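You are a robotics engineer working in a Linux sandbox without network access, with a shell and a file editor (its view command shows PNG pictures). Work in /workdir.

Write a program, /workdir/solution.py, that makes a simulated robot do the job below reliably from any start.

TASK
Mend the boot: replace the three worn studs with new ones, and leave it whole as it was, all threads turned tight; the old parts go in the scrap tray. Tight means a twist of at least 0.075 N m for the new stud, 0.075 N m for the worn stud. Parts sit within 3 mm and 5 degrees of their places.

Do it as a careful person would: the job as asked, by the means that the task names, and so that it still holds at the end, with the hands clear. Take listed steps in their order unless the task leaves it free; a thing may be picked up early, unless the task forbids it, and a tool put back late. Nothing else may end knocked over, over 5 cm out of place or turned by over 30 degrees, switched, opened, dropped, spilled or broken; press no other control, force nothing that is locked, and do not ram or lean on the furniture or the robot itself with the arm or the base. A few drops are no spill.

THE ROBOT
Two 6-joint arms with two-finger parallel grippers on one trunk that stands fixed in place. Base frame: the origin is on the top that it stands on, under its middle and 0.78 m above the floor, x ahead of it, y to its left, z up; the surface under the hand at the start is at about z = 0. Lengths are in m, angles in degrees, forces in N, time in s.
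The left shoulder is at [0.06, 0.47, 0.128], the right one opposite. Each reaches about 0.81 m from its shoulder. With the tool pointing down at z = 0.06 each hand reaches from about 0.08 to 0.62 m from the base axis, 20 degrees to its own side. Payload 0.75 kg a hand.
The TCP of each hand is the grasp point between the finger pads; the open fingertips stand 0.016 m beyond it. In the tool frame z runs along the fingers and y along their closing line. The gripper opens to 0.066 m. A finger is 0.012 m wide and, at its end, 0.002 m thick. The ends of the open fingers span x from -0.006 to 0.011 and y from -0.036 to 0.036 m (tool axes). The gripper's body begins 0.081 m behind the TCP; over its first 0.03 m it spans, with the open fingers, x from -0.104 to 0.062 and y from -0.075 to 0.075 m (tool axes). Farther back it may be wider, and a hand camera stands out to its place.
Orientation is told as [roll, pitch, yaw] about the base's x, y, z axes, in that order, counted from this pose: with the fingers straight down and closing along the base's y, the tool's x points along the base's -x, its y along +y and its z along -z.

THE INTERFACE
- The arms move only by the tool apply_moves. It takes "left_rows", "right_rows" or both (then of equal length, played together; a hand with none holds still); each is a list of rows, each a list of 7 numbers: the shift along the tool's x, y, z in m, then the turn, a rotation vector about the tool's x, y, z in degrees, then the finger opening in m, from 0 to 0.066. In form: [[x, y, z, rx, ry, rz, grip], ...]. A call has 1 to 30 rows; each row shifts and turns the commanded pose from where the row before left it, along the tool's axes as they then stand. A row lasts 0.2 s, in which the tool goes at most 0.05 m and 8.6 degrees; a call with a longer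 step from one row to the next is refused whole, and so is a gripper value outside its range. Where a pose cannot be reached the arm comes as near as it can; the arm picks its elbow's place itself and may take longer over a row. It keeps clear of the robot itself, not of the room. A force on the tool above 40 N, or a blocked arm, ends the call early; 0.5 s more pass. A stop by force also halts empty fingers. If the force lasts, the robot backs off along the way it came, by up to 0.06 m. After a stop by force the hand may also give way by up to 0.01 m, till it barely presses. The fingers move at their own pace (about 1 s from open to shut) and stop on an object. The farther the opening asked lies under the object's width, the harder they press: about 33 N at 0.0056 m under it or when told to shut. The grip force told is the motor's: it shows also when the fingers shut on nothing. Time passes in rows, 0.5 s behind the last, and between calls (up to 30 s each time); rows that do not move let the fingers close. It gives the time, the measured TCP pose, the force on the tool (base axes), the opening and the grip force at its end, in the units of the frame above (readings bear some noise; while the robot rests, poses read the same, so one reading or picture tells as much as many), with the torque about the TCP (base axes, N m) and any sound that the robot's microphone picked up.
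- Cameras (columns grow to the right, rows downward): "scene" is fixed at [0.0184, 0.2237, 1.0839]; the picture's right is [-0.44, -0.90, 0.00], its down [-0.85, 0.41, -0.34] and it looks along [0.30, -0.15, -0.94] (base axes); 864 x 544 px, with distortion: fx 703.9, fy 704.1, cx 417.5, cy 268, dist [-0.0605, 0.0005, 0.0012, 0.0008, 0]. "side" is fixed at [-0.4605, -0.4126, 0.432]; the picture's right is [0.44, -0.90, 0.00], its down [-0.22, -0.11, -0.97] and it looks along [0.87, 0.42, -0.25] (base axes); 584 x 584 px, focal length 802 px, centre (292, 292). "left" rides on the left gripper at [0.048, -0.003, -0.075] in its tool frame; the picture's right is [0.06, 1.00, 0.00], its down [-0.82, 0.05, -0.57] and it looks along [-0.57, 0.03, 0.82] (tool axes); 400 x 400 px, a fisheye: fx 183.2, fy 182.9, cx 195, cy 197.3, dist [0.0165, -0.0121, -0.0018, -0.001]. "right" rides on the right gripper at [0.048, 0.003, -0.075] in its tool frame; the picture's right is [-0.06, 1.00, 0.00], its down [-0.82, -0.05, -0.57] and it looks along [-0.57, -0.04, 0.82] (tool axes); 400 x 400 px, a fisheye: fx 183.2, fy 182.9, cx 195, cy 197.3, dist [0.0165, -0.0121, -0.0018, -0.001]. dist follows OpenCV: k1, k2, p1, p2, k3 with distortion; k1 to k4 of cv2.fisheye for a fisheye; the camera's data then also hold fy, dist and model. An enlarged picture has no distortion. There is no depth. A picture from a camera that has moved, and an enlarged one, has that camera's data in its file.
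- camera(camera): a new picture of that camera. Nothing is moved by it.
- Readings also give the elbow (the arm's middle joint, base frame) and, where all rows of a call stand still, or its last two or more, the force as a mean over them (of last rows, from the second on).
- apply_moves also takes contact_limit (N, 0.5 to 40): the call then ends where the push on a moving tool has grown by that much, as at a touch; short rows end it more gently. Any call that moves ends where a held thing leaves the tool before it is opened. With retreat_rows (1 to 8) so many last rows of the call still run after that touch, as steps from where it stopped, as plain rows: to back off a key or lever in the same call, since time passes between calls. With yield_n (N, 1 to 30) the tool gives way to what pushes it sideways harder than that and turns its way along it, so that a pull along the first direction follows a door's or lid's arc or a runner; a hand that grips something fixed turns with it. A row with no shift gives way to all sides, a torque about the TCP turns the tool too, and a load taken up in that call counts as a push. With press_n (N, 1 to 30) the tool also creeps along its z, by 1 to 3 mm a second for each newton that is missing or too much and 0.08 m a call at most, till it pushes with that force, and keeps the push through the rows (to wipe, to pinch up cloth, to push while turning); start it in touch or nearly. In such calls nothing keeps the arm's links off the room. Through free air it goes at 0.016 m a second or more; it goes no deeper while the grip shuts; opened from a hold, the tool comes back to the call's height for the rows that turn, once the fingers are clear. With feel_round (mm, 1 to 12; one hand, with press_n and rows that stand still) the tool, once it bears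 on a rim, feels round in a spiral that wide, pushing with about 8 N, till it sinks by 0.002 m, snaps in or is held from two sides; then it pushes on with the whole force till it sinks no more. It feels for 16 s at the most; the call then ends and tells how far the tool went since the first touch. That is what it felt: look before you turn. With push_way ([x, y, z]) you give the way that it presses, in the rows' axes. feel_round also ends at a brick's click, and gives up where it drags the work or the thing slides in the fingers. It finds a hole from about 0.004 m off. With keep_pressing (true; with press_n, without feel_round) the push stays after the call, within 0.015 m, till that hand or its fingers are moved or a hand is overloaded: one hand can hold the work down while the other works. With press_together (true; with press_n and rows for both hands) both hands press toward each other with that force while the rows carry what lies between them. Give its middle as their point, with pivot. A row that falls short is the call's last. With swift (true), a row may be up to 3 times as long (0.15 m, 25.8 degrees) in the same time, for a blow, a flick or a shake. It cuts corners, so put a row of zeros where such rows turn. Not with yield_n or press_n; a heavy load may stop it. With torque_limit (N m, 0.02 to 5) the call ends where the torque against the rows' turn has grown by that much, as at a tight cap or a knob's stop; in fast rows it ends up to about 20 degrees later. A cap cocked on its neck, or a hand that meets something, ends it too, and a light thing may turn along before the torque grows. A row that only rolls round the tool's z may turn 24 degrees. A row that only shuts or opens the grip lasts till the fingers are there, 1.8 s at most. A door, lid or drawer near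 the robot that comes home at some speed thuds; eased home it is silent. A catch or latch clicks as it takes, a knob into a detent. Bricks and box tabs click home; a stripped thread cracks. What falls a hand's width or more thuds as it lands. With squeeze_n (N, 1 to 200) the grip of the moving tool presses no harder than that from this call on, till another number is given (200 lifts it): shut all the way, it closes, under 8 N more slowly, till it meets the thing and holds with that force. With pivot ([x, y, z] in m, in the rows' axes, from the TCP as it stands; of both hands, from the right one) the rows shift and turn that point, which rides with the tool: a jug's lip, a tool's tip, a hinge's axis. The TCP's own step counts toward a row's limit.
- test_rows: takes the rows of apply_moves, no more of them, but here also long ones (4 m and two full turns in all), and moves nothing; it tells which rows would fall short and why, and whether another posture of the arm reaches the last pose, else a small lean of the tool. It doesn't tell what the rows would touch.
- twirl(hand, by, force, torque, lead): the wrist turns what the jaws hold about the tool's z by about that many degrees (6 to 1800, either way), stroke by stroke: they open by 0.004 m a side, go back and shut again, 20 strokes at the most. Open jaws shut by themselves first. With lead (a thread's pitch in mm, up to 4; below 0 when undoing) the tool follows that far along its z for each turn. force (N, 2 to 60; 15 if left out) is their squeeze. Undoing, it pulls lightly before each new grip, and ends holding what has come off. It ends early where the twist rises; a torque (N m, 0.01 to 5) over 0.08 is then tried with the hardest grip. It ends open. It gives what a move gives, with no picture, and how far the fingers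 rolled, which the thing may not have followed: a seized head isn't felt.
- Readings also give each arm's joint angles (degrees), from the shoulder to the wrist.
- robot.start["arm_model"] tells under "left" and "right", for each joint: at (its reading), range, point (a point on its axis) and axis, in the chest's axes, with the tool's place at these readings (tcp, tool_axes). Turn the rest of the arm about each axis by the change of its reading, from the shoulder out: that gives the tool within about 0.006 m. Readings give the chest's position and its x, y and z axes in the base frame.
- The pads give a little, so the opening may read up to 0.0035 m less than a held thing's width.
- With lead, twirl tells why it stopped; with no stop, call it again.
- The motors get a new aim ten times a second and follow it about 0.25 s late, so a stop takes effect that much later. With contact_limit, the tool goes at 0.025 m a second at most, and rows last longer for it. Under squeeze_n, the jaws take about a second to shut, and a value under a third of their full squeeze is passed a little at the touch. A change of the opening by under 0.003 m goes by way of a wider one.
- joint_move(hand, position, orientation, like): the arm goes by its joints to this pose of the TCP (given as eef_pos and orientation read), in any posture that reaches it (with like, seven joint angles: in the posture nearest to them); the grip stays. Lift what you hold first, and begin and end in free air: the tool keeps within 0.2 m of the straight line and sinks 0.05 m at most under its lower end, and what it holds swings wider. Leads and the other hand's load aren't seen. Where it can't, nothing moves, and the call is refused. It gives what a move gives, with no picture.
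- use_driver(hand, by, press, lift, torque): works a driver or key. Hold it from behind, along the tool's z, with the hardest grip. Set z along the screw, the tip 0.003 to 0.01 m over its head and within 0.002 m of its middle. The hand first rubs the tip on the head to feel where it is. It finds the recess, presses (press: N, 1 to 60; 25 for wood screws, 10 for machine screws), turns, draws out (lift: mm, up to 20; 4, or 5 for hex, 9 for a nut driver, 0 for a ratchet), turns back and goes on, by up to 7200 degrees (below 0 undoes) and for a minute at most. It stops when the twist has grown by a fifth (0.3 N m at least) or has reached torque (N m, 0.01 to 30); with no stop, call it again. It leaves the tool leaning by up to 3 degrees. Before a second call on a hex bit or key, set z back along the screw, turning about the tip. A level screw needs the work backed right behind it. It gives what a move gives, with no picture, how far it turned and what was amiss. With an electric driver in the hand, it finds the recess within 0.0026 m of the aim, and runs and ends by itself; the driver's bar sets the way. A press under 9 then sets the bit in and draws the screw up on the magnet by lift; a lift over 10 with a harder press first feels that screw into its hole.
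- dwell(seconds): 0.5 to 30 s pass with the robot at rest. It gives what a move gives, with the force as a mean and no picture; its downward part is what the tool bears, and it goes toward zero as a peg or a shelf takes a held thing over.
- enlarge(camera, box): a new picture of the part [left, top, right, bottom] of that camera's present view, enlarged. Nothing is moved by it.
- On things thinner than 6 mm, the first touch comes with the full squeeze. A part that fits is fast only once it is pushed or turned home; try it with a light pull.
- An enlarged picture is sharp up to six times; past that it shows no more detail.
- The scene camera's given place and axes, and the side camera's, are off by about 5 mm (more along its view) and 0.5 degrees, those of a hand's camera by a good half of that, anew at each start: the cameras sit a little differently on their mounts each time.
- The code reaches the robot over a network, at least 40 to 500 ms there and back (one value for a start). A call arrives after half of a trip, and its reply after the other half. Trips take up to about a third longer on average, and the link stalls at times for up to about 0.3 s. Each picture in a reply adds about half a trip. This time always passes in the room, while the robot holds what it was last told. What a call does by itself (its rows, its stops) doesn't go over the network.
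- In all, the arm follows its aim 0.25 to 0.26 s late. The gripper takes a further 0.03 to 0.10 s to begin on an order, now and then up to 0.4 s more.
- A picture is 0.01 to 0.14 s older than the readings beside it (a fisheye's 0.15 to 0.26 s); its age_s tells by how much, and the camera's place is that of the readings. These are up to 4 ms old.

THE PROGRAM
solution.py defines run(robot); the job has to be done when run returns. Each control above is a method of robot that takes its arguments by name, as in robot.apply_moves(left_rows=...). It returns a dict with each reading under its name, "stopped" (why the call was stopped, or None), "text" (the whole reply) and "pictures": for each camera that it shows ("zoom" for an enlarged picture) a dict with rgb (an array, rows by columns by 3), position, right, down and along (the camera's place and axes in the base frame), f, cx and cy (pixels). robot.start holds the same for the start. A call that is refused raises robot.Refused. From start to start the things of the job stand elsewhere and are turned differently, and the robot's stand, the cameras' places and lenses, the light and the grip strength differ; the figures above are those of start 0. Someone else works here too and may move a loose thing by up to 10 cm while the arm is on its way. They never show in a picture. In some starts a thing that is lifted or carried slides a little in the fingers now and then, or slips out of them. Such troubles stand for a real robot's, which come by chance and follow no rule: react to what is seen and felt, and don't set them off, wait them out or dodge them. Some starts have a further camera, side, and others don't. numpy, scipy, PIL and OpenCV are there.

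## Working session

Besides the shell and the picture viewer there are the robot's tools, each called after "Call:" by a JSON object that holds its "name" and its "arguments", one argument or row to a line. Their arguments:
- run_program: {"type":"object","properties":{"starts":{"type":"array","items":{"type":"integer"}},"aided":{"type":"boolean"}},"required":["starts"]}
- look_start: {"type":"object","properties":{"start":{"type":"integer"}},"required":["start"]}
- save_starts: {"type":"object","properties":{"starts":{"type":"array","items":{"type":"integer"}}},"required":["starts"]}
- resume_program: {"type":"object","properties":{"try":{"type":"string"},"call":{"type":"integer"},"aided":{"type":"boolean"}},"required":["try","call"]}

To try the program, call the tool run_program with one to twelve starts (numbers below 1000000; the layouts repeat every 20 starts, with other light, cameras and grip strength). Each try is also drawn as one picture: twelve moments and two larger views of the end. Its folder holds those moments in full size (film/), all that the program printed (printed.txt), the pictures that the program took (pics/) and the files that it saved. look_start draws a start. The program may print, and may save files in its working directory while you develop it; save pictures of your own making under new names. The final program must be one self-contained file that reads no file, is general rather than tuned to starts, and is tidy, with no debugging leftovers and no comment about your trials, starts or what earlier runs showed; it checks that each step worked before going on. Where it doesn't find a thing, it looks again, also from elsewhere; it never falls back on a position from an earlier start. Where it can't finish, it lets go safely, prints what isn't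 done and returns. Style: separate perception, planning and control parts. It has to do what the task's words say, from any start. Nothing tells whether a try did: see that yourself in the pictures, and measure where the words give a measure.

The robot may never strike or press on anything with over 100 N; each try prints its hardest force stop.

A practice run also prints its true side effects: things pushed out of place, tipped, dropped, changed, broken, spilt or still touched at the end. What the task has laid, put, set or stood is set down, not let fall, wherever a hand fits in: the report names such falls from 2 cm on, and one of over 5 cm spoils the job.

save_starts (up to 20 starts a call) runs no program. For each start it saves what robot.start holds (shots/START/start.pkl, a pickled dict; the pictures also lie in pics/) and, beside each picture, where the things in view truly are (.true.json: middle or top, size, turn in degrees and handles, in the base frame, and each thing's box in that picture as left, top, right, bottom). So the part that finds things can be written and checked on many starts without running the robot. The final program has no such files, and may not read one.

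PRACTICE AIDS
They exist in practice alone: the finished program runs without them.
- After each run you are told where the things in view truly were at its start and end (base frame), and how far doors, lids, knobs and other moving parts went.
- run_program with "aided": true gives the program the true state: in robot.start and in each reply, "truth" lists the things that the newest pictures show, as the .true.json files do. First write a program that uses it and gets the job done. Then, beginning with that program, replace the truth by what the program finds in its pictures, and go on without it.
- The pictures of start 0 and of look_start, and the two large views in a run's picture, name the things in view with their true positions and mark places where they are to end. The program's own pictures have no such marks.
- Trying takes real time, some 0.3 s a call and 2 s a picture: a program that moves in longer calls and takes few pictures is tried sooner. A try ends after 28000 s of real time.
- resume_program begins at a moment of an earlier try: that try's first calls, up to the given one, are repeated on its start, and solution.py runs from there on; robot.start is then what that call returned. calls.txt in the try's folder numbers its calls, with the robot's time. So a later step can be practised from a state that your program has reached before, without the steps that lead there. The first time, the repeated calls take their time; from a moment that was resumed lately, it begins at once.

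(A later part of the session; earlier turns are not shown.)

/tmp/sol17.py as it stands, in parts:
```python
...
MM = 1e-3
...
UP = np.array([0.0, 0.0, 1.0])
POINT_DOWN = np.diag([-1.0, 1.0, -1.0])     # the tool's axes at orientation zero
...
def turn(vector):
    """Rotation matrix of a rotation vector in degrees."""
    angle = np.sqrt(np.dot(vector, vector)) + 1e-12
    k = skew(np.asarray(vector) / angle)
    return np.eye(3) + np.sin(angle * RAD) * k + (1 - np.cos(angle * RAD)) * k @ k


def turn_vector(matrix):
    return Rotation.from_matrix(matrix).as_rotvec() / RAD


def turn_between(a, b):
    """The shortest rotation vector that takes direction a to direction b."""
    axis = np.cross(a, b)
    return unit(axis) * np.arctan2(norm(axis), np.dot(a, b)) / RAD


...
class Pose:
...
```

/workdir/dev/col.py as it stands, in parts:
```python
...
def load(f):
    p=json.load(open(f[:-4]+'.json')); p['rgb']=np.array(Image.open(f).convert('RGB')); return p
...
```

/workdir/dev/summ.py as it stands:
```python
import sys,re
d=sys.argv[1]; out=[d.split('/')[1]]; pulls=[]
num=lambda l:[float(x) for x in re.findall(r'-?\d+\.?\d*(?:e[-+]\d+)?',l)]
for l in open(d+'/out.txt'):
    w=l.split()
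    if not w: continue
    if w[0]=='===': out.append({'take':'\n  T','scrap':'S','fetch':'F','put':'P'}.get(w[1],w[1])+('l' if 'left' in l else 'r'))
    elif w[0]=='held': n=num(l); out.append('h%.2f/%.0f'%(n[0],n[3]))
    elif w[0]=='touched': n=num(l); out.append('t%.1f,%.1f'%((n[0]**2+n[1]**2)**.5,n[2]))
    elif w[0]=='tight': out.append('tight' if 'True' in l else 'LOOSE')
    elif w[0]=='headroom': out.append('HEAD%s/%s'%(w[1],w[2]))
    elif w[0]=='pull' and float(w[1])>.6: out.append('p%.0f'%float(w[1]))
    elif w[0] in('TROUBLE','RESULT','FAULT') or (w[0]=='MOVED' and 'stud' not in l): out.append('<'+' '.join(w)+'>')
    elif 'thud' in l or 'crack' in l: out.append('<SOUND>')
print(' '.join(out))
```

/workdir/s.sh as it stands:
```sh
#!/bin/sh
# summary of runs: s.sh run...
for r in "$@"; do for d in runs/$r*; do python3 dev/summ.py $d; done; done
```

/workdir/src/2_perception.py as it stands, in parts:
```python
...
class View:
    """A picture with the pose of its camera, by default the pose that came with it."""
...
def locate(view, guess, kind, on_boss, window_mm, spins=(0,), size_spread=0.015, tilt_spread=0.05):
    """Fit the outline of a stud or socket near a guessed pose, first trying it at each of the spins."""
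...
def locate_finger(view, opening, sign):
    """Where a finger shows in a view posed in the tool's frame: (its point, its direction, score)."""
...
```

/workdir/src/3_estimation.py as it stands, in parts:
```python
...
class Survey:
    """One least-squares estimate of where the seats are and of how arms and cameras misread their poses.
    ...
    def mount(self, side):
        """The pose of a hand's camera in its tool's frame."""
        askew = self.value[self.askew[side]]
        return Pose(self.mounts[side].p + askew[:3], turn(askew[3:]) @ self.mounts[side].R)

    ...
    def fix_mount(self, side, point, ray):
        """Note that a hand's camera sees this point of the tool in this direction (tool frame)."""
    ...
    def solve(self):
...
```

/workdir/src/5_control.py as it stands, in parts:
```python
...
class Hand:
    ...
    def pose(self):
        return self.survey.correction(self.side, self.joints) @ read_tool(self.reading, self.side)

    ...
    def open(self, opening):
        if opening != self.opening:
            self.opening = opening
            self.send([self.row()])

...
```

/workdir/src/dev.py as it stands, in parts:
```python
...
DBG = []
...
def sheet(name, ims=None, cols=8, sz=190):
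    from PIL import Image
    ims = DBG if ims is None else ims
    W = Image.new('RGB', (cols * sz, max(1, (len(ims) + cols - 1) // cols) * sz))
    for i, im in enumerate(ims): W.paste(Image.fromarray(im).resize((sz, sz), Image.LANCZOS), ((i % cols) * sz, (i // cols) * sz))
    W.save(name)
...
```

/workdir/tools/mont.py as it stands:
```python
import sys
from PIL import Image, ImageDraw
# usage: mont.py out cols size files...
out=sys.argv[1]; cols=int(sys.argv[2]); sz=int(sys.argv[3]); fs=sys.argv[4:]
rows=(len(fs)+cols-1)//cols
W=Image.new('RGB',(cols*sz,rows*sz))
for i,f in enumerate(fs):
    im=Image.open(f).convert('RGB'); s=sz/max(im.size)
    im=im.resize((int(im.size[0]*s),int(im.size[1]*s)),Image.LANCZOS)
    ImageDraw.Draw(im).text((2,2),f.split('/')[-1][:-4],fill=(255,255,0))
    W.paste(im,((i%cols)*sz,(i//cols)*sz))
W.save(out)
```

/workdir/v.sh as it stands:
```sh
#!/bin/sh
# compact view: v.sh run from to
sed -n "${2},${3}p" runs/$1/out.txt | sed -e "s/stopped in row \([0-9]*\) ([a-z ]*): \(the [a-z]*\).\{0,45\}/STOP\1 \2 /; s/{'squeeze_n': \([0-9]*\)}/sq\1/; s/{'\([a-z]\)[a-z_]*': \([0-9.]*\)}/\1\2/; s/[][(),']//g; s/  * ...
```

```bash
cd /workdir && sh s.sh 027; for r in 027_start16 027_start1; do for n in $(grep -n TROUBLE runs/$r/out.txt | cut -d: -f1); do echo "--- $r $n"; sh v.sh $r $((n-24)) $((n+2)) | grep -v "^ aim" | cut -c1-150; done; done
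```

```text
027_start1 <FAULT ('blind',)> 
  Tl p2 p7 Sl Fl Pl h0.58/20 h0.58/22 t1.4,0.2 t1.1,-0.2 t0.5,-0.6 tight 
  Tr p4 Sr Fr Pr h0.31/20 h0.37/20 t0.9,-2.6 t0.7,-0.6 p5 h0.37/18 t0.8,-1.1 p1 p1 p9 h0.48/20 t0.0,-2.9 t0.6,-0.7 p3 h0.47/20 t0.5,-1.6 p2 h0.47/20 t0.3,-1.4 p4 h0.46/21 t1.4,-2.1 t1.2,-1.2 p3 h0.46/20 t0.6,-2.2 tight 
  Tl <TROUBLE a stud slipped out of the fingers> 
  Tl <TROUBLE a stud slipped out of the fingers> 
  Tr HEAD1.99/20.4 p9 Sr Fl Pl h0.62/21 h0.68/22 t0.3,-0.9 HEAD-0.745/19.5 HEAD0.661/19.5 tight <RESULT []>
027_start16 <FAULT ('blind',)> 
  Tl p1 p6 Sl Fl Pl h0.56/20 h0.55/20 t0.2,-0.5 tight 
  Tl p2 Sl Fl Pl h0.54/20 h0.58/20 t0.6,-0.4 tight 
  Tl p2 Sl <TROUBLE the left hand met something> Sl Fl Pl h0.57/22 h0.52/22 t0.0,-1.7 tight <RESULT []>
027_start19 <FAULT ('blind',)> 
  Tl p6 Sl Fl Pl h0.59/20 h0.57/20 t0.8,0.0 t0.6,-0.5 tight 
  Tl p5 Sl Fl Pl h0.58/20 h0.61/20 t0.4,-1.1 tight 
  Tr p7 Sr Fl Pl h0.55/18 h0.54/18 t0.4,0.0 tight <RESULT []>
027_start600 <FAULT ()> 
  Tr p4 Sr Fr Pr h0.57/20 h0.58/21 t0.7,-1.2 tight 
  Tr p5 Sr Fr Pr h0.59/17 h0.56/18 t0.3,0.3 tight 
  Tl p4 Sl Fl Pl h0.58/19 h0.57/19 t0.4,-0.0 tight <RESULT []>
027_start602 <FAULT ()> 
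  Tr p1 p5 Sr Fr Pr h0.56/19 h0.59/19 t0.7,-0.7 tight 
  Tr p5 Sr Fr Pr h0.58/19 h0.58/20 t0.9,-2.0 tight 
  Tl p1 p5 Sl Fl Pl h0.55/19 h0.54/20 t0.9,-1.5 tight <RESULT []>
027_start610 <FAULT ()> 
  Tr p3 Sr Fr Pr h0.58/19 h0.54/19 t0.9,-1.7 tight 
  Tl p4 Sl Fl Pl h0.60/20 h0.59/20 t0.7,-0.9 tight 
  Tr p6 Sr Fr Pr h0.60/18 h0.57/20 h0.59/20 t0.6,-2.3 tight <RESULT []>
027_start612 <FAULT ()> 
  Tl p4 Sl Fl Pl h0.59/18 h0.62/18 t0.8,-0.0 tight 
  Tr p7 Sr Fr Pr h0.55/19 h0.56/20 t0.7,-1.0 tight 
  Tl p4 Sl Fl Pl h0.69/21 h0.68/21 h0.71/21 t0.6,-0.7 LOOSE HEAD-0.514/19.3 HEAD1.15/20.7 tight <RESULT []>
027_start616 <FAULT ()> 
  Tl p1 p6 Sl Fl Pl h0.58/20 h0.55/21 t1.2,-1.0 tight 
  Tl p1 p4 Sl Fl Pl h0.56/18 h0.58/19 t0.2,0.3 tight 
  Tl p1 p5 Sl Fl Pl h0.56/19 h0.56/19 t1.0,-0.7 tight <RESULT []>
027_start619 <FAULT ()> 
  Tl p6 Sl Fl Pl h0.58/17 h0.60/17 t0.6,-0.1 tight 
  Tl p3 Sl Fl Pl h0.60/18 h0.60/18 t0.5,0.3 tight 
  Tl p3 Sl Fl Pl h0.55/19 h0.58/19 t0.4,-0.4 tight <RESULT []>
027_start627 <FAULT ()> 
  Tl p2 p5 Sl Fl Pl h0.59/18 h0.55/19 t0.7,-0.4 tight 
  Tr p4 Sr Fr Pr h0.39/18 h0.55/21 t1.0,-3.0 tight 
  Tl p5 Sl Fl Pl h0.68/20 h0.65/21 t0.4,-2.2 tight <RESULT []>
--- 027_start16 754
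 #391 t704 l n1 sq20 351.9 50.3 147.2 L0.5 w150 el56 g15.8 F -0.9 0.9 0.4 Tz 0.01 
 gripped 0.652 15.8
 #392 t708 l n14 352.5 50.6 147.7 L0.5 w-149 el56 g15.4 F 0.7 -0.2 5.4 Tz -0.02 
 slack 1.83e+03
 #393 t709 l n1 352.7 50.5 147.6 L0.5 w-150 el56 g32.6 F -1.4 2.4 0.7 Tz 0.00 
 #394 t712 l n14 352.6 50.2 146.8 L0.6 w150 el56 g32.6 F 1.1 -0.7 0.9 Tz -0.00 
 settle 0 -0.2 0. 0.2 0.949
 #395 t714 l n1 sq20 352.6 50.3 146.8 L0.6 w150 el56 g15.7 F 1.8 -2.4 0.8 Tz -0.01 
 gripped -0.241 15.7
 #396 t716 l n8 352.2 50.5 147.2 L0.5 w-28 el56 g15.7 F -0.2 -0.7 1. Tz -0.00 
 slack 2.01e+03
 #397 t717 l n1 352.3 50.5 147.2 L0.5 w-29 el56 g32.8 F 0. 1. 0.7 Tz -0.06 
 #398 t719 l n8 352.2 50.4 146.5 L0.5 w151 el56 g32.8 F 2.2 -4.1 2. Tz -0.01 
 settle 0 0.2 -0.2 0.8 1.19
 #399 t720 l n1 sq20 352.6 50.2 145.2 L0.5 w151 el56 g15.6 F 2.1 -3.1 1.4 Tz 0.00 
 gripped -2.14 15.6
 #400 t724 l n14 352.6 50.5 145.7 L0.5 w-149 el56 g15.6 F 1.7 -3.6 2.2 Tz 0.03 
 slack 2.31e+03
 #401 t725 l n1 sq200 352.6 50.5 145.7 L0.5 w-150 el56 g15.7 F -1.7 2.4 -0.3 Tz -0.04 
 #402 t727 l n8 354.2 48.4 147.4 L1.1 w-150 el56 g15.7 F 4.4 -5.2 2.3 Tz 0.02 
 pull 1.69 -0.94
=== scrap left
 #403 t729 l n9 352.6 48.4 147.9 L0.9 w-150 el56 g15.7 F 2.5 -3.6 1.8 Tz 0.00 STOP2 the force 
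TROUBLE the left hand met something
 #404 t731 l n8 353.1 48.6 204.7 L1.7 w-150 el42 g15.7 F 2.7 -3.2 0.9 Tz -0.02 
--- 027_start1 1144
 #546 t1026 l n24 425. 8.4 208.5 L19.3 w-63 el38 g32.6 F -4.8 5. -3.7 Tz 0.01 
 #547 t1028 l n1 424.9 8.5 208.5 L19.3 w-63 el38 g65.7 F 0.3 -0.7 0.3 Tz -0.03 
 close-up 0 worn 0.708 True -0.416
 close-up 1 new 0.678 False -1.97
 LOOK left vis 0 1 2 3 4 5 5n:0.1 2n:0.2 0wZ:0.1/1.2 1nZ:0.1/-0.2 4n:0.2 3n:0.3 own -0. 0.1 -0.2 -0.1 0. -0. lev 140.7 25.5 brd 1.4 0.7 -0. 
 #551 t1032 l n6 425.1 10.9 171.6 L15.3 w-56 el41 g65.7 F 0. 0. -1.7 Tz 0.02 
 close-up 0 worn 0.657 True 0.0399
 close-up 4 new 0.435 False -4.5
 close-up 3 new 0.665 False 2.6
 LOOK left vis 0 2 3 4 5 4n:0.3 2n:0.1 0wZ:0.1/0.1 3nZ:0.0/-0.9 5n:0.5 own 0. -0.1 0.1 -0.1 0.1 0. lev 140.7 25.5 brd 1.1 0.9 -0.1
 #556 t1037 l n1 424.5 10.3 172.9 L15.3 w-56 el41 g32.8 F 0.3 0.5 -0.4 Tz -0.02 
 #557 t1039 l n5 422.4 11.3 154.9 L13.5 w-55 el43 g32.8 F 5.1 -5.9 1. Tz 0.02 
 settle 0 0.6 -0.1 0.8 0.324
 #558 t1041 l n6 423.6 12. 148.1 L12.7 w-55 el42 g32.8 F 3. -3.8 1.7 Tz 0.01 
 #559 t1042 l n4 423.1 10.5 144.7 L12.8 w-55 el43 g32.8 F 2.4 -2.9 -0.4 Tz 0.00 
 settle 1 -0.1 0.7 1. 0.344
 #560 t1048 l n1 sq200 423.7 12.6 145.7 L12.5 w-55 el43 g19.0 F -4.8 4.6 -3.6 Tz -0.09 
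 gripped -0.0247 19
 #561 t1050 l n8 413.1 2.1 148.6 L13.1 w-115 el42 g0.1 F 0.1 -4.9 0.9 Tz 0.01 
TROUBLE a stud slipped out of the fingers
 #562 t1053 l n9 424.5 10.7 209.5 L20.5 w-115 el43 g0.1 F 0.6 -0.5 -0.3 Tz 0.01 
--- 027_start1 1226
 #588 t1099 l n6 422.9 11.4 146.9 L12.6 w64 el42 g33.2 F 0.2 -0.1 0.3 Tz 0.02 
 settle 0 0.1 0.3 -1. 0.129
 #589 t1101 l n1 sq200 422.3 11.6 146.9 L12.4 w64 el42 g16.8 F -5.8 7.1 0. Tz 0.00 
 gripped 1.03 16.8
 #590 t1103 l n8 422.3 11.7 147.1 L12.5 w4 el42 g15.4 F -4.7 6.3 -0.3 Tz -0.04 
 slack 59.6
 #591 t1104 l n1 422.8 10.9 149.6 L12.7 w4 el42 g32.4 F -2.1 4.5 -1.1 Tz -0.01 
 #592 t1106 l n6 423.8 11.2 149.8 L12.8 w124 el42 g32.4 F -2. 3.7 -0.6 Tz 0.01 
 #593 t1108 l n4 423.3 11.6 146.9 L12.6 w124 el42 g32.4 F -0.8 1. -1.8 Tz 0.05 
 settle 1 -0.3 0. -0.9 0.105
 #594 t1109 l n1 sq20 423. 11.5 147. L12.5 w124 el42 g17.0 F 4.3 -6.4 2.2 Tz 0.03 
 gripped 1.03 17
 #595 t1112 l n12 422.3 11.2 148.8 L12.7 w-149 el42 g16.3 F 3. -4.6 3.4 Tz 0.01 
 slack 334
 #596 t1113 l n1 422.3 11.6 148.7 L12.6 w-150 el42 g33.1 F 2.3 -4. 2.2 Tz 0.02 
 #597 t1117 l n14 422.9 11.8 149.2 L12.7 w150 el42 g33.1 F 3.8 -4.7 2.1 Tz 0.02 
 #598 t1118 l n4 422.7 12.2 147.4 L12.6 w151 el42 g33.1 F -2.4 2.4 -0.4 Tz 0.02 
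 settle 1 0.3 -0.5 -1. 0.3
 #599 t1124 l n1 sq20 422.9 12.5 144.9 L12.5 w151 el43 g19.1 F 3.7 -5.6 3.1 Tz -0.03 
 gripped -1.54 19.1
 #600 t1128 l n14 435.9 23.6 144.2 L12.4 w-150 el43 g0.0 F 4.7 -3.2 2.6 Tz 0.01 
TROUBLE a stud slipped out of the fingers
 #601 t1130 l n9 421.2 13. 210.2 L19.8 w-150 el43 g0.0 F -3.9 4. -4.3 Tz 0.04 
```

```bash
cd /workdir && grep -E "finger|LOOK|===|place|held|touched" runs/027_start1/out.txt | cut -c1-175 | head -64; grep -h "finger " runs/02[2-7]*/out.txt | awk '$1=="finger" && $2<0.6' | head
```

```text
  place worn True [429.5  14.5 135.7] yaw 31 
  place worn True [369.3 139.3 135.7] yaw 33 
  place new True [364.2  12.  135.7] yaw 29 
  place worn True [368.5 -47.  135.7] yaw 33 
  place new True [415.6 141.5 135.7] yaw 29 
  place new True [429.1 -45.  135.7] yaw 31 
  place new False [264.  145.3  15.7] yaw 34 
  place new False [266.1  97.5  15.7] yaw 33 
  place new False [261.7 193.4  15.7] yaw 34 
=== take out left [369.3 139.3 135.7]
  LOOK left vis [1, 2, 3, 4, 5, 6, 7, 8] 1wZ:0.0/-0.1 7n:0.0 6n:0.1 8n:0.1 4n:0.2 2n:0.1 3wZ:0.0/-0.5 5n:0.1 own [-0. -0.  0.  0. -0. -0.] lev 136.7 17.6 brd [-0. -0.  0.]
    finger 0.92084134 [-2.8  2.6 -0.6]
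    finger 0.92359513 [-2.4  0.  -1.4]
  LOOK left vis [1, 2, 3, 4, 6, 7, 8] 3wZ:0.0/-1.5 7n:0.1 6n:0.0 8nZ:0.0/-0.8 2n:0.1 1wZ:0.0/0.1 4n:0.3 own [-0.  -0.  -0.1  0.1 -0.  -0. ] lev 131.4 19.1 brd [-0. -0.  0.]
=== scrap left
=== fetch left [258.6 141.1  19.1]
  LOOK left vis [1, 2, 3, 6, 7, 8] 7n:0.2 1s:0.4 6nZ:0.0/-0.8 8n:0.4 2n:0.4 0w:0.2 3w:0.6 5nZ:0.0/0.9 own [-0. -0. -0.  0.  0.  0.] lev 133.1 20.6 brd [ 0.1  0.1 -0. ]
  LOOK left vis [6] 6nZ:0.0/0.1 own [ 0.  0.  0.  0.  0. -0.] lev 132.2 19.4 brd [ 0.   0.2 -0. ]
=== put in left [363.5 133.5 132.2]
  LOOK left vis [0, 1, 2, 3, 5, 7, 8] 2n:0.1 1sZ:0.0/0.4 7n:0.4 8n:0.6 0w:0.0 5n:0.1 3wZ:0.1/0.3 own [-0.   0.   0.1 -0.  -0.   0. ] lev 131.3 18.8 brd [ 0.4 -0.1 -0.1]
    held 0.579 [-0.3  0.2 19.9] [ 0.5 -1.2  0. ] guess [ 0.6 -0.7 19. ] [ 0.4 -0.4  0. ]
  LOOK left vis [4] 4nZ:0.0/0.3 own [ 0. -0.  0. -0. -0. -0.] lev 131.2 18.8 brd [ 0.4 -0.1 -0.1]
    held 0.583 [-1.3  0.4 21.7] [-0.1  0.1  0. ] guess [-0.3  0.2 19.9] [ 0.5 -1.2  0. ]
    touched [-1.4  0.3  0.2]
    touched [-0.9  0.6 -0.2]
    touched [-0.4 -0.3 -0.6]
=== take out right [355.7 -52.6 131.2]
  LOOK right vis [1, 2, 3, 4] 3wZ:0.0/0.4 2n:0.5 1nZ:0.0/-0.9 own [-0. -0. -0.  0. -0. -0.] lev 133.0 20.1 brd [ 0.4  0.  -0.1]
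    finger 0.895363 [0.1 1.3 0.6]
    finger 0.861626 [-0.1 -2.4  0.8]
  LOOK right vis [1, 3, 5, 7] 3wZ:0.0/0.2 7nZ:0.1/-2.4 1n:0.4 5n:0.6 own [ 0.  -0.  -0.1  0.   0.  -0. ] lev 136.7 22.4 brd [ 0.4  0.  -0.1]
=== scrap right
=== fetch right [262.7  96.8  22.4]
  LOOK right vis [1, 2, 4, 7, 8] 7nZ:0.1/4.3 8n:0.7 2nZ:0.0/0.2 own [-0. -0. -0.  0. -0.  0.] lev 138.0 23.3 brd [ 0.7  0.4 -0.2]
  LOOK right vis [7, 8] 7nZ:0.0/-0.1 8nZ:0.0/-2.4 own [-0.1  0.1  0.   0.1  0.   0. ] lev 138.9 24.0 brd [ 1.1  0.  -0.2]
=== put in right [360.6 -49.4 138.9]
  LOOK right vis [0, 1, 2, 3, 4, 5] 5n:0.1 3sZ:0.0/-2.3 2n:0.3 0w:0.4 4nZ:0.0/0.2 own [ 0.   0.  -0.2  0.  -0.  -0. ] lev 139.2 24.3 brd [ 0.7 -0.1 -0.2]
    held 0.314 [-2.3  2.3 19.7] [-7.  -2.5  0. ] guess [-0.7 -0.1 19.7] [-8.4 -3.1  0. ]
  LOOK right vis [0, 2, 5] 0wZ:0.0/1.7 5nZ:0.0/1.2 2nZ:0.0/0.3 own [ 0.1 -0.1 -0.  -0.1 -0.1  0. ] lev 139.6 24.6 brd [ 0.6  0.2 -0.2]
    held 0.368 [-2.4  2.4 20. ] [-7.8 -2.4  0. ] guess [-2.3  2.3 19.7] [-7.  -2.5  0. ]
    touched [ 0.5 -0.7 -2.6]
    touched [-0.7  0.1 -0.6]
  LOOK right vis [0, 2, 5] 0wZ:0.0/1.9 5nZ:0.0/0.8 2nZ:0.0/-0.1 own [ 0.  -0.   0.  -0.  -0.1 -0. ] lev 139.9 24.8 brd [ 0.3  0.5 -0.2]
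    held 0.371 [-4.1  1.4 18.3] [-6.3 -5.3  0. ] guess [-1.2  2.5 18. ] [-7.8 -2.4  0. ]
    touched [-0.  -0.8 -1.1]
  LOOK right vis [0, 2, 5] 0wZ:0.1/1.4 5nZ:0.0/0.2 2nZ:0.1/-0.4 own [-0.  -0.   0.1  0.  -0.1 -0. ] lev 140.1 24.9 brd [ 0.9  1.  -0.1]
    held 0.481 [-6.3  0.6 19.5] [-4.4 -3.5  0. ] guess [-3.8  1.5 17.8] [-6.3 -5.3  0. ]
    touched [-0.  -0.  -2.9]
    touched [ 0.4  0.4 -0.7]
  LOOK right vis [0, 2, 5] 0wZ:0.1/1.2 5nZ:0.0/2.5 2nZ:0.0/-0.4 own [ 0.  -0.  -0.2 -0.1  0.   0. ] lev 140.3 25.1 brd [ 0.6  1.1 -0.1]
    held 0.472 [-4.5  0.7 20.4] [-3.7  0.2  0. ] guess [-4.8  0.8 17.1] [-4.4 -3.5  0. ]
    touched [-0.3 -0.4 -1.6]
  LOOK right vis [0, 2, 5] 0wZ:0.0/0.7 5nZ:0.0/0.6 2nZ:0.0/-0.5 own [ 0. -0.  0. -0. -0. -0.] lev 140.5 25.2 brd [ 0.6  1.3 -0.1]
    held 0.467 [-4.3  0.8 20.2] [-3.8  0.9  0. ] guess [-3.9  0.8 19.4] [-3.7  0.2  0. ]
    touched [-0.3 -0.1 -1.4]
  LOOK right vis [0, 2, 5] 0wZ:0.0/1.1 5nZ:0.0/0.7 2nZ:0.0/-0.3 own [-0.1 -0.   0.2  0.  -0.   0. ] lev 140.4 25.3 brd [ 1.4  2.  -0.1]
    held 0.461 [-4.1  0.9 20.9] [-4.3  4.1  0. ] guess [-3.8  0.9 19.4] [-3.8  0.9  0. ]
    touched [ 0.5 -1.3 -2.1]
    touched [-0.8 -0.9 -1.2]
  LOOK right vis [0, 2, 5] 0wZ:0.1/0.4 5nZ:0.0/1.7 2nZ:0.1/-0.5 own [ 0.   0.  -0.1 -0.   0.  -0. ] lev 140.6 25.4 brd [ 0.8  1.6 -0.1]
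    held 0.462 [-5.4  0.9 20.1] [-3.8  3.6  0. ] guess [-2.8  1.  18.8] [-4.3  4.1  0. ]
    touched [-0.6  0.1 -2.2]
=== take out left [422.6  12.8 140.6]
  LOOK left vis [0, 1, 2, 3, 4, 5] 5n:0.1 2n:0.2 0wZ:0.1/1.2 1nZ:0.1/-0.2 4n:0.2 3n:0.3 own [-0.   0.1 -0.2 -0.1  0.  -0. ] lev 140.7 25.5 brd [ 1.4  0.7 -0. ]
```

```bash
cd /workdir && grep -n -B3 "held 0.3" runs/027_start1/out.txt | grep -E "#|held" | cut -c1-130; python3 -c "
from PIL import Image
im=Image.open('runs/027_start1/sheet.png'); print(im.size)"; ls runs/027_start1/pics/*zoom.png | tr '\n' ' ' | sed 's#runs/027_start1/pics/##g' | cut -c1-900
```

```text
587:    held 0.314 [-2.3  2.3 19.7] [-7.  -2.5  0. ] guess [-0.7 -0.1 19.7] [-8.4 -3.1  0. ]
595:    held 0.368 [-2.4  2.4 20. ] [-7.8 -2.4  0. ] guess [-2.3  2.3 19.7] [-7.  -2.5  0. ]
682:    held 0.371 [-4.1  1.4 18.3] [-6.3 -5.3  0. ] guess [-1.2  2.5 18. ] [-7.8 -2.4  0. ]
(1520, 7790)
011_zoom.png 012_zoom.png 018_zoom.png 019_zoom.png 020_zoom.png 021_zoom.png 026_zoom.png 027_zoom.png 028_zoom.png 123_zoom.png 124_zoom.png 128_zoom.png 143_zoom.png 144_zoom.png 145_zoom.png 149_zoom.png 151_zoom.png 240_zoom.png 241_zoom.png 242_zoom.png 243_zoom.png 247_zoom.png 248_zoom.png 249_zoom.png 328_zoom.png 329_zoom.png 333_zoom.png 334_zoom.png 352_zoom.png 353_zoom.png 354_zoom.png 359_zoom.png 360_zoom.png 361_zoom.png 362_zoom.png 395_zoom.png 396_zoom.png 397_zoom.png 398_zoom.png 420_zoom.png 421_zoom.png 423_zoom.png 424_zoom.png 455_zoom.png 456_zoom.png 457_zoom.png 458_zoom.png 479_zoom.png 480_zoom.png 481_zoom.png 482_zoom.png 506_zoom.png 507_zoom.png 508_zoom.png 509_zoom.png 533_zoom.png 534_zoom.png 535_zoom.png 536_zoom.png 606_zoom.png 607_zoom.png 610_zoom.png 611_zoom.png 612_zoom.png 626_zoom.png 630_zoom.png 631_zoom.png 636_zoom.png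 637_zoom.png 641
```

```bash
cd /workdir && sh v.sh 027_start1 556 596 | grep -v "^ aim" | cut -c1-140; python3 tools/mont.py /tmp/m.png 4 380 $(for n in 333 334 354 362 398 424 151 128; do echo runs/027_start1/pics/${n}_zoom.png; done)
```

```text
 settle 0 -0.3 -1.4 1.7 0.225
 #292 t570 r n6 263.2 98.5 29.8 L8.3 w-114 el42 g33.6 F 3.8 12.6 5.7 Tz -0.01 
 #293 t571 r n4 263.3 98.5 29.9 L8.6 w-114 el43 g33.6 F 3.5 10.9 6.1 Tz -0.00 
 #294 t572 r n4 263.3 98.7 29.9 L8.6 w-114 el43 g33.7 F 2.3 8.7 8.6 Tz -0.02 
 #295 t574 r n4 263.2 98.6 30.1 L8.9 w-114 el44 g33.4 F -0.2 0.1 6.1 Tz -0.02 
 #296 t576 r n4 263.4 98.4 30.1 L9.1 w-114 el44 g32.9 F -2.4 -7.9 4. Tz -0.00 
 #297 t577 r n4 263.3 98.6 30.1 L9.1 w-114 el44 g33.7 F 0.8 0.1 10.2 Tz 0.02 
 #298 t579 r n4 263.4 98.4 30.1 L9.3 w-114 el45 g33.6 F 3.5 6.8 11.3 Tz -0.01 
 #299 t580 r n4 263.3 98.5 30.2 L9.4 w-114 el45 g33.1 F -2.5 -7.7 10.7 Tz 0.01 
 settle 7 -0.1 -0.7 -2.7 1.43
 #300 t582 r n1 sq200 263.6 97. 28.7 L9.0 w-114 el45 g15.6 F -3.1 -9.9 10.7 Tz -0.01 
 gripped 1.17 15.6
 #301 t584 r n6 263.2 96.2 28.7 L8.1 w-114 el43 g15.6 F -0.7 0.5 -0.1 Tz -0.01 
=== put in right 360.6 -49.4 138.9
 #302 t588 r n20 263.4 94.2 201.1 L22.5 w-114 el42 g15.6 F 4.4 11.6 3.8 Tz -0.01 
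 #303 t589 r n1 263.5 93.5 201.3 L22.4 w-123 el42 g15.6 F -0.2 -3.3 -2.7 Tz -0.01 
 #304 t592 r n10 362.9 -50.2 210.8 L2.8 w-124 el39 g15.6 F -3.2 -3.9 -3.8 Tz -0.02 
 close-up 3 socket 0.668 False -0.046
 close-up 4 new 0.515 False 3.44
 LOOK right vis 0 1 2 3 4 5 5n:0.1 3sZ:0.0/-2.3 2n:0.3 0w:0.4 4nZ:0.0/0.2 own 0. 0. -0.2 0. -0. -0. lev 139.2 24.3 brd 0.7 -0.1 -0.2
 held 0.314 -2.3 2.3 19.7 -7. -2.5 0. guess -0.7 -0.1 19.7 -8.4 -3.1 0. 
 #309 t596 r n2 362.4 -48.7 210.7 L3.1 w-159 el39 g15.6 F 5.7 6.9 4.3 Tz -0.01 
 #310 t598 r n5 362. -44.4 174.4 L7.4 w-161 el54 g15.6 F -1.1 -1.5 -2.3 Tz -0.04 
 close-up 2 new 0.721 False 0.184
 close-up 5 new 0.793 False 0.215
 close-up 0 worn 0.716 True -1.03
 LOOK right vis 0 2 5 0wZ:0.0/1.7 5nZ:0.0/1.2 2nZ:0.0/0.3 own 0.1 -0.1 -0. -0.1 -0.1 0. lev 139.6 24.6 brd 0.6 0.2 -0.2
 held 0.368 -2.4 2.4 20. -7.8 -2.4 0. guess -2.3 2.3 19.7 -7. -2.5 0. 
 #316 t603 r n5 360. -46. 158.8 L8.5 w-162 el58 g15.6 F 2.6 2.7 -0.3 Tz -0.03 
```

View /tmp/m.png

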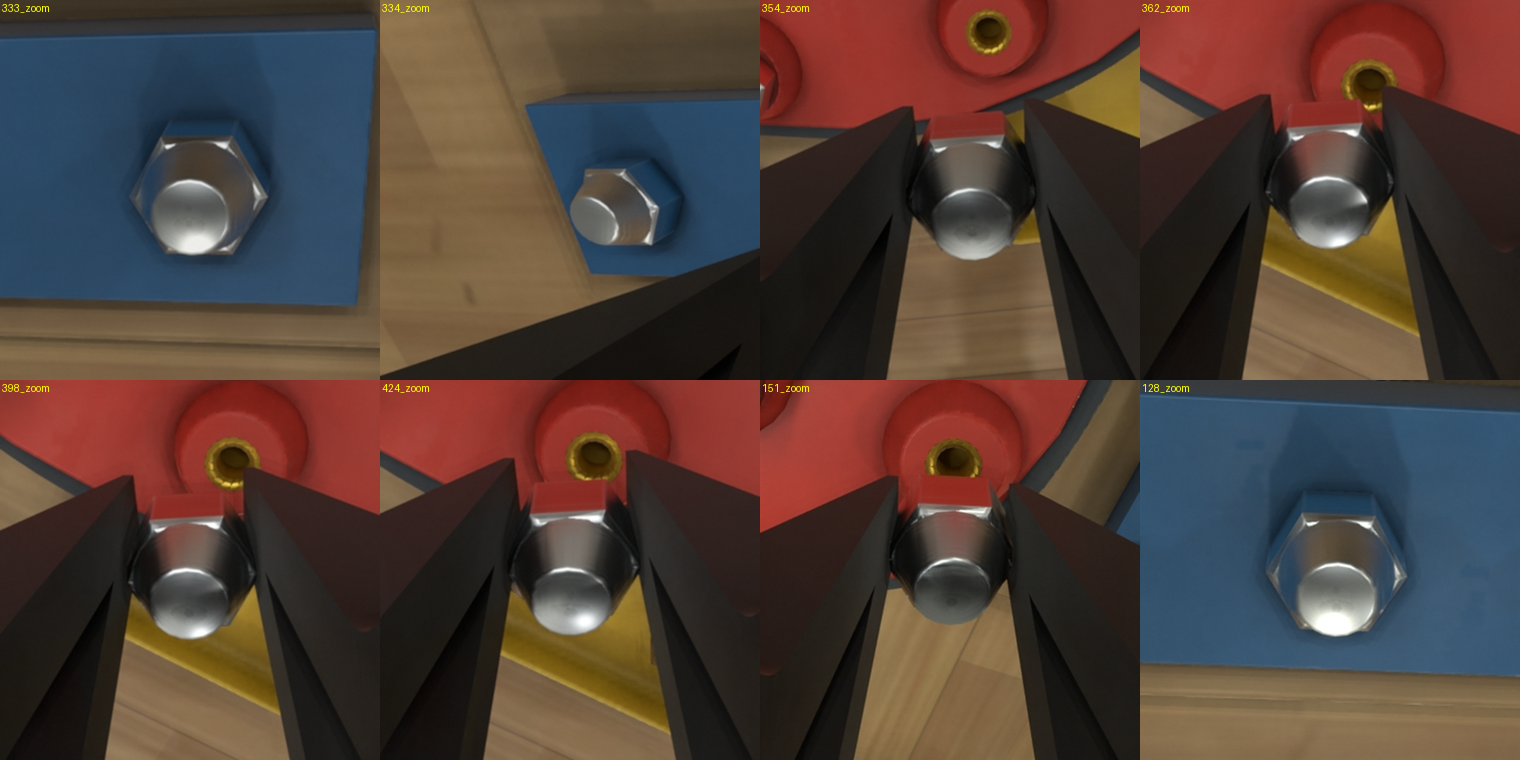

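```bash
cd /workdir && python3 - <<'E'
from PIL import Image
im=Image.open('runs/027_start1/sheet.png')
im.crop((0,190*19,1520,190*25)).save('/tmp/m.png')
E
```

```text
(no output)
```

View /tmp/m.png

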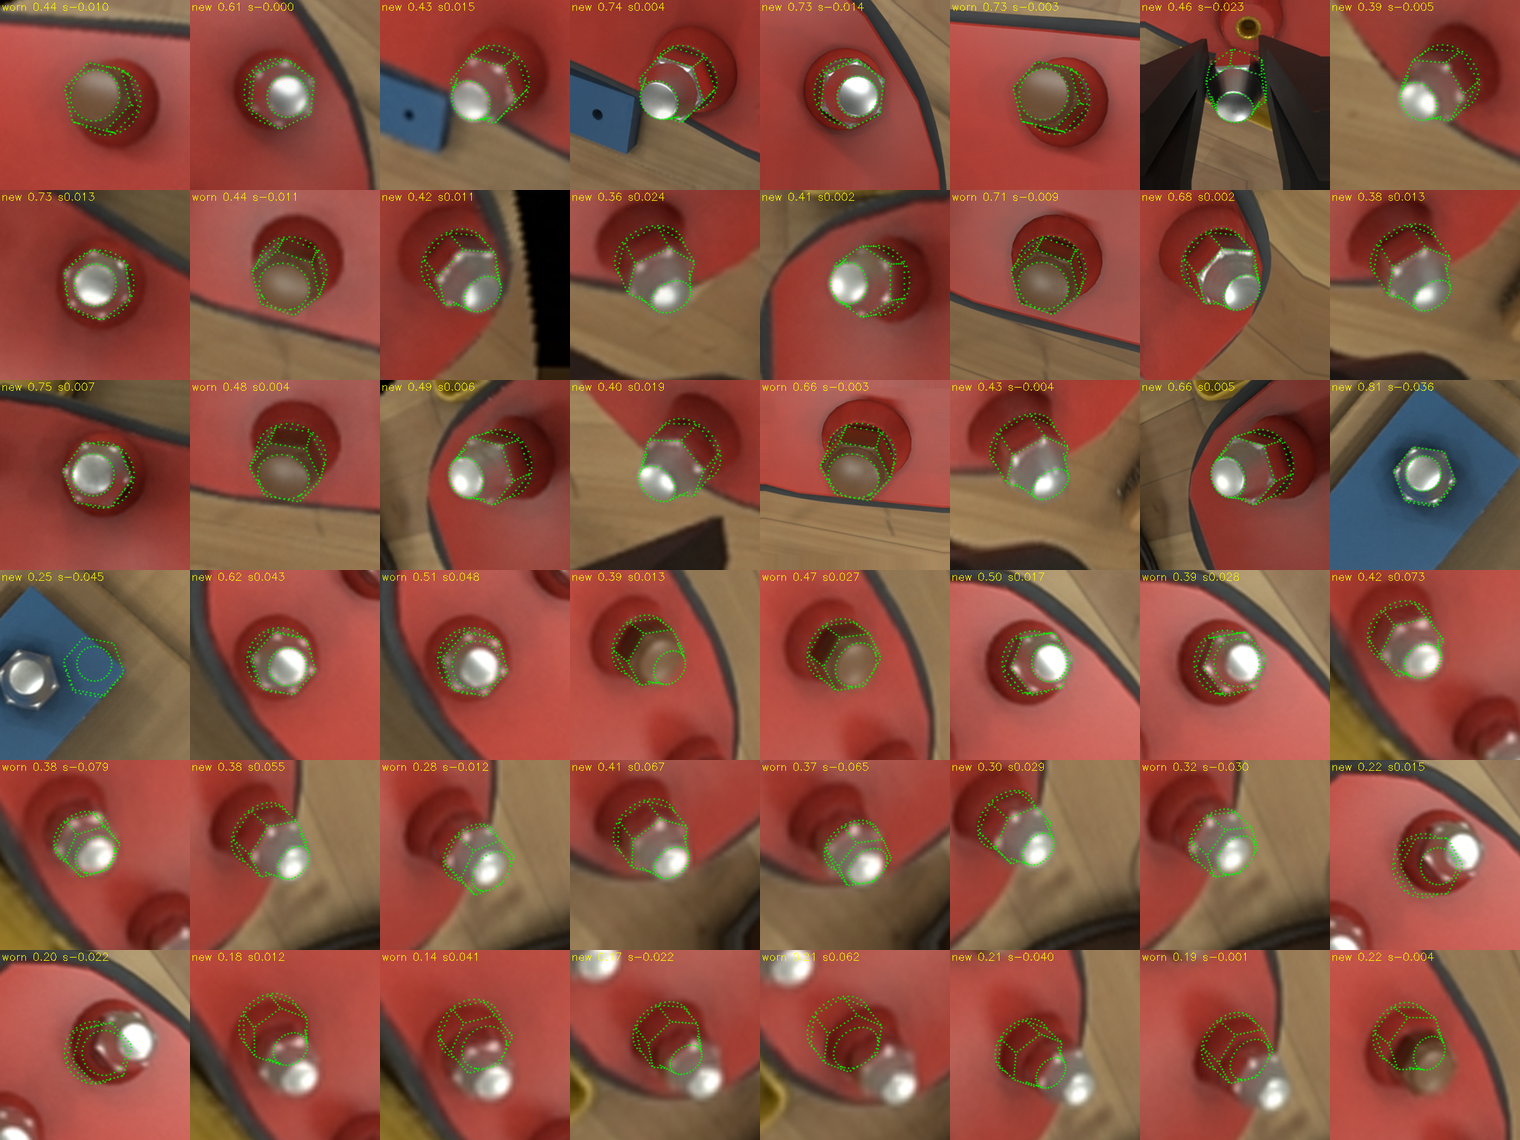

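```bash
cd /workdir && ls dev; cat > dev/held.py <<'E'
import sys,json,pickle,importlib.util,numpy as np
from PIL import Image
spec=importlib.util.spec_from_file_location('S','/workdir/solution.py'); S=importlib.util.module_from_spec(spec); sys.modules['S']=S; spec.loader.exec_module(S)
from S import *
def pic(run,name):
    d=json.load(open('/workdir/runs/%s/pics/%s.json'%(run,name))); d['rgb']=np.array(Image.open('/workdir/runs/%s/pics/%s.png'%(run,name)).convert('RGB')); return d
if __name__=='__main__':
    print({k:v for k,v in pic('027_start1','354_zoom').items() if k!='rgb'})
E
python3 dev/held.py; grep -n -E "^(24[0-4]|35[2-4])" runs/027_start1/calls.txt | cut -c1-200; sh v.sh 027_start1 540 556 | cut -c1-150
```

```text
O.pkl
a1.py
a2.py
base.py
c1.py
carry.py
carry0.py
col.py
col2.py
col3.py
e1.py
e2.py
e3.py
e4.py
e5.py
e6.py
e7.py
e8.py
e9.py
est.py
gr.py
k1.py
k2.py
k3.py
k4.py
k5.py
k6.py
k7.py
kin.py
look.py
looks.py
summ.py
t1.py
t2.py
t3.py
t4.py
t5.py
t6.py
vis.py
wid.py
x1.py
x2.py
x3.py
{'position': [0.4056, -0.0616, 0.3004], 'right': [-0.0891, -0.996, 0.0107], 'down': [-0.8271, 0.08, 0.5564], 'along': [-0.5549, 0.0408, -0.8309], 'f': 788.5, 'cx': 232.8, 'cy': 271.7, 'age_s': 0.222}
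240:240 474.2 s apply_moves
241:241 477.7 s apply_moves
242:242 479.3 s apply_moves
243:243 480.9 s apply_moves
244:244 482.6 s apply_moves
352:352 663.6 s apply_moves
353:353 665.6 s apply_moves
354:354 667.5 s apply_moves
 #279 t551 r n2 263.6 -118.6 210. L3.8 w-153 el83 g25.2 F -1.6 -2.8 -0.7 Tz -0.02 
 #280 t554 r n12 261. 97.6 205.1 L23.1 w-154 el41 g25.2 F 0.3 2.4 2. Tz -0.00 
 aim 0.21 0.53 -0.64 -0.13 0.68 -0.4 1 1 -1 -1 1 0
 #281 t556 r n1 261.3 98.7 204.3 L23.3 w-154 el41 g65.3 F 3.4 7. 4.2 Tz 0.01 
 close-up 7 new 0.839 False 2.43
 close-up 2 new 0.596 False 0.792
 LOOK right vis 1 2 4 7 8 7nZ:0.1/4.3 8n:0.7 2nZ:0.0/0.2 own -0. -0. -0. 0. -0. 0. lev 138.0 23.3 brd 0.7 0.4 -0.2
 #285 t559 r n2 258.8 98.4 205.8 L23.3 w-114 el41 g65.3 F -0.8 -0.8 -0.3 Tz 0.02 
 #286 t562 r n10 261.6 101.8 66.7 L10.2 w-114 el39 g65.3 F -3.6 -9.8 -2.1 Tz -0.02 
 aim 0.17 0.81 -1.48 0.11 0.55 0.31 -1 1 -1 1 1 0
 close-up 7 new 0.696 False -0.239
 close-up 8 new 0.77 False 0.853
 LOOK right vis 7 8 7nZ:0.0/-0.1 8nZ:0.0/-2.4 own -0.1 0.1 0. 0.1 0. 0. lev 138.9 24.0 brd 1.1 0. -0.2
 #290 t565 r n1 262. 101.9 68.3 L10.4 w-114 el39 g33.3 F 2. 4.1 1.3 Tz -0.00 
 #291 t568 r n7 263.5 99.1 35.9 L8.3 w-114 el41 g33.3 F 0.3 -1. -0.6 Tz -0.02 
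 aim -0.01 0.71 -1.05 -0.06 0.52 -0.11 -1 1 1 1 -1 0
 settle 0 -0.3 -1.4 1.7 0.225
```

```bash
cd /workdir && cat > dev/held2.py <<'E'
from held import *
start=pickle.load(open('/workdir/shots/1/start.pkl','rb'))
sv=Survey(start); run='027_start1'; side='right'
seen=[locate_finger(View(pic(run,n),sv.mount(side)),0.0653,s) for n,s in(('242_zoom',-1),('243_zoom',1))]
for p,r,s in seen: sv.fix_mount(side,p,r); print(s)
sv.solve(); M=sv.mount(side); print(sv.value[sv.askew[side]]*[1e3,1e3,1e3,1,1,1])
S.DBG.clear()
for name in ('354_zoom','362_zoom','398_zoom','424_zoom'):
    v=View(pic(run,name),M)
    for tilt,spin in((0,30),(-8,30),(8,30),(-8,0)):
        R=turn([0,tilt,0])@POINT_DOWN.T@turn(spin*UP)
        g=Pose(np.array([-0.0007,0,0.0197]),R)
        f=locate(v,g,'new',False,5,tilt_spread=2)
        print(name,tilt,spin,'%.2f'%f.score,f.pose.p/MM,turn_between(-UP,f.pose.R[:,2]),turn_vector(g.R.T@f.pose.R))
S.sheet('/tmp/m.png',cols=4,sz=300)
E
cd dev && python3 held2.py
```

```text
0.8793696
0.8517789
[ 2.2  0.9 -3.2 -0.   0.   0. ]
354_zoom 0 30 0.54 [-2.6 -0.  20.1] [ 0.4 -3.   0. ] [-1.9 -2.4  0.6]
354_zoom -8 30 0.54 [-3.1 -0.  20.4] [ 0.2 -3.9  0. ] [1.9 3.7 0.4]
354_zoom 8 30 0.35 [-1.8 -0.5 20.3] [ 2.5  6.  -0. ] [-3.1 -0.5 -2.2]
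354_zoom -8 0 0.41 [-3.3  0.5 18.8] [-1.2 -7.3  0. ] [ 1.1  0.7 -1.2]
362_zoom 0 30 0.59 [-3.7 -0.  21.3] [-0.4 -3.9  0. ] [-1.6 -3.6  0.7]
362_zoom -8 30 0.59 [-3.7 -0.  21.2] [-0.5 -4.5  0. ] [2.2 2.8 0.5]
362_zoom 8 30 0.41 [-2.  -0.2 20.6] [ 1.3  5.7 -0. ] [-2.3 -1.3  1.5]
362_zoom -8 0 0.44 [-4.8  0.3 21.3] [-1.4 -7.5  0. ] [1.4 0.4 5.3]
398_zoom 0 30 0.55 [-4.1 -0.2 19.5] [-1.1 -3.4  0. ] [-0.7 -3.5 -1.6]
398_zoom -8 30 0.59 [-5.3 -0.  20.4] [-1.9 -5.5  0. ] [2.9 1.2 0.1]
398_zoom 8 30 0.47 [-3.  -1.  21.1] [ 1.6  6.6 -0. ] [-2.1 -0.4 -2.8]
398_zoom -8 0 0.42 [-6.3 -0.3 21. ] [-0.9 -7.5  0. ] [ 0.9  0.6 -1.6]
424_zoom 0 30 0.58 [-3.9 -0.1 18.4] [-1.6  1.2  0. ] [ 2.   0.2 -0.4]
424_zoom -8 30 0.53 [-3.1 -0.3 16.4] [ 0.1 -1.9  0. ] [ 2.9  5.4 -0.5]
424_zoom 8 30 0.55 [-3.5 -0.2 18.8] [-1.1  4.7  0. ] [-0.7 -3.4 -0.2]
424_zoom -8 0 0.34 [-4.   0.7 17. ] [-2.1 -4.1  0. ] [2.2 3.9 3.4]
```

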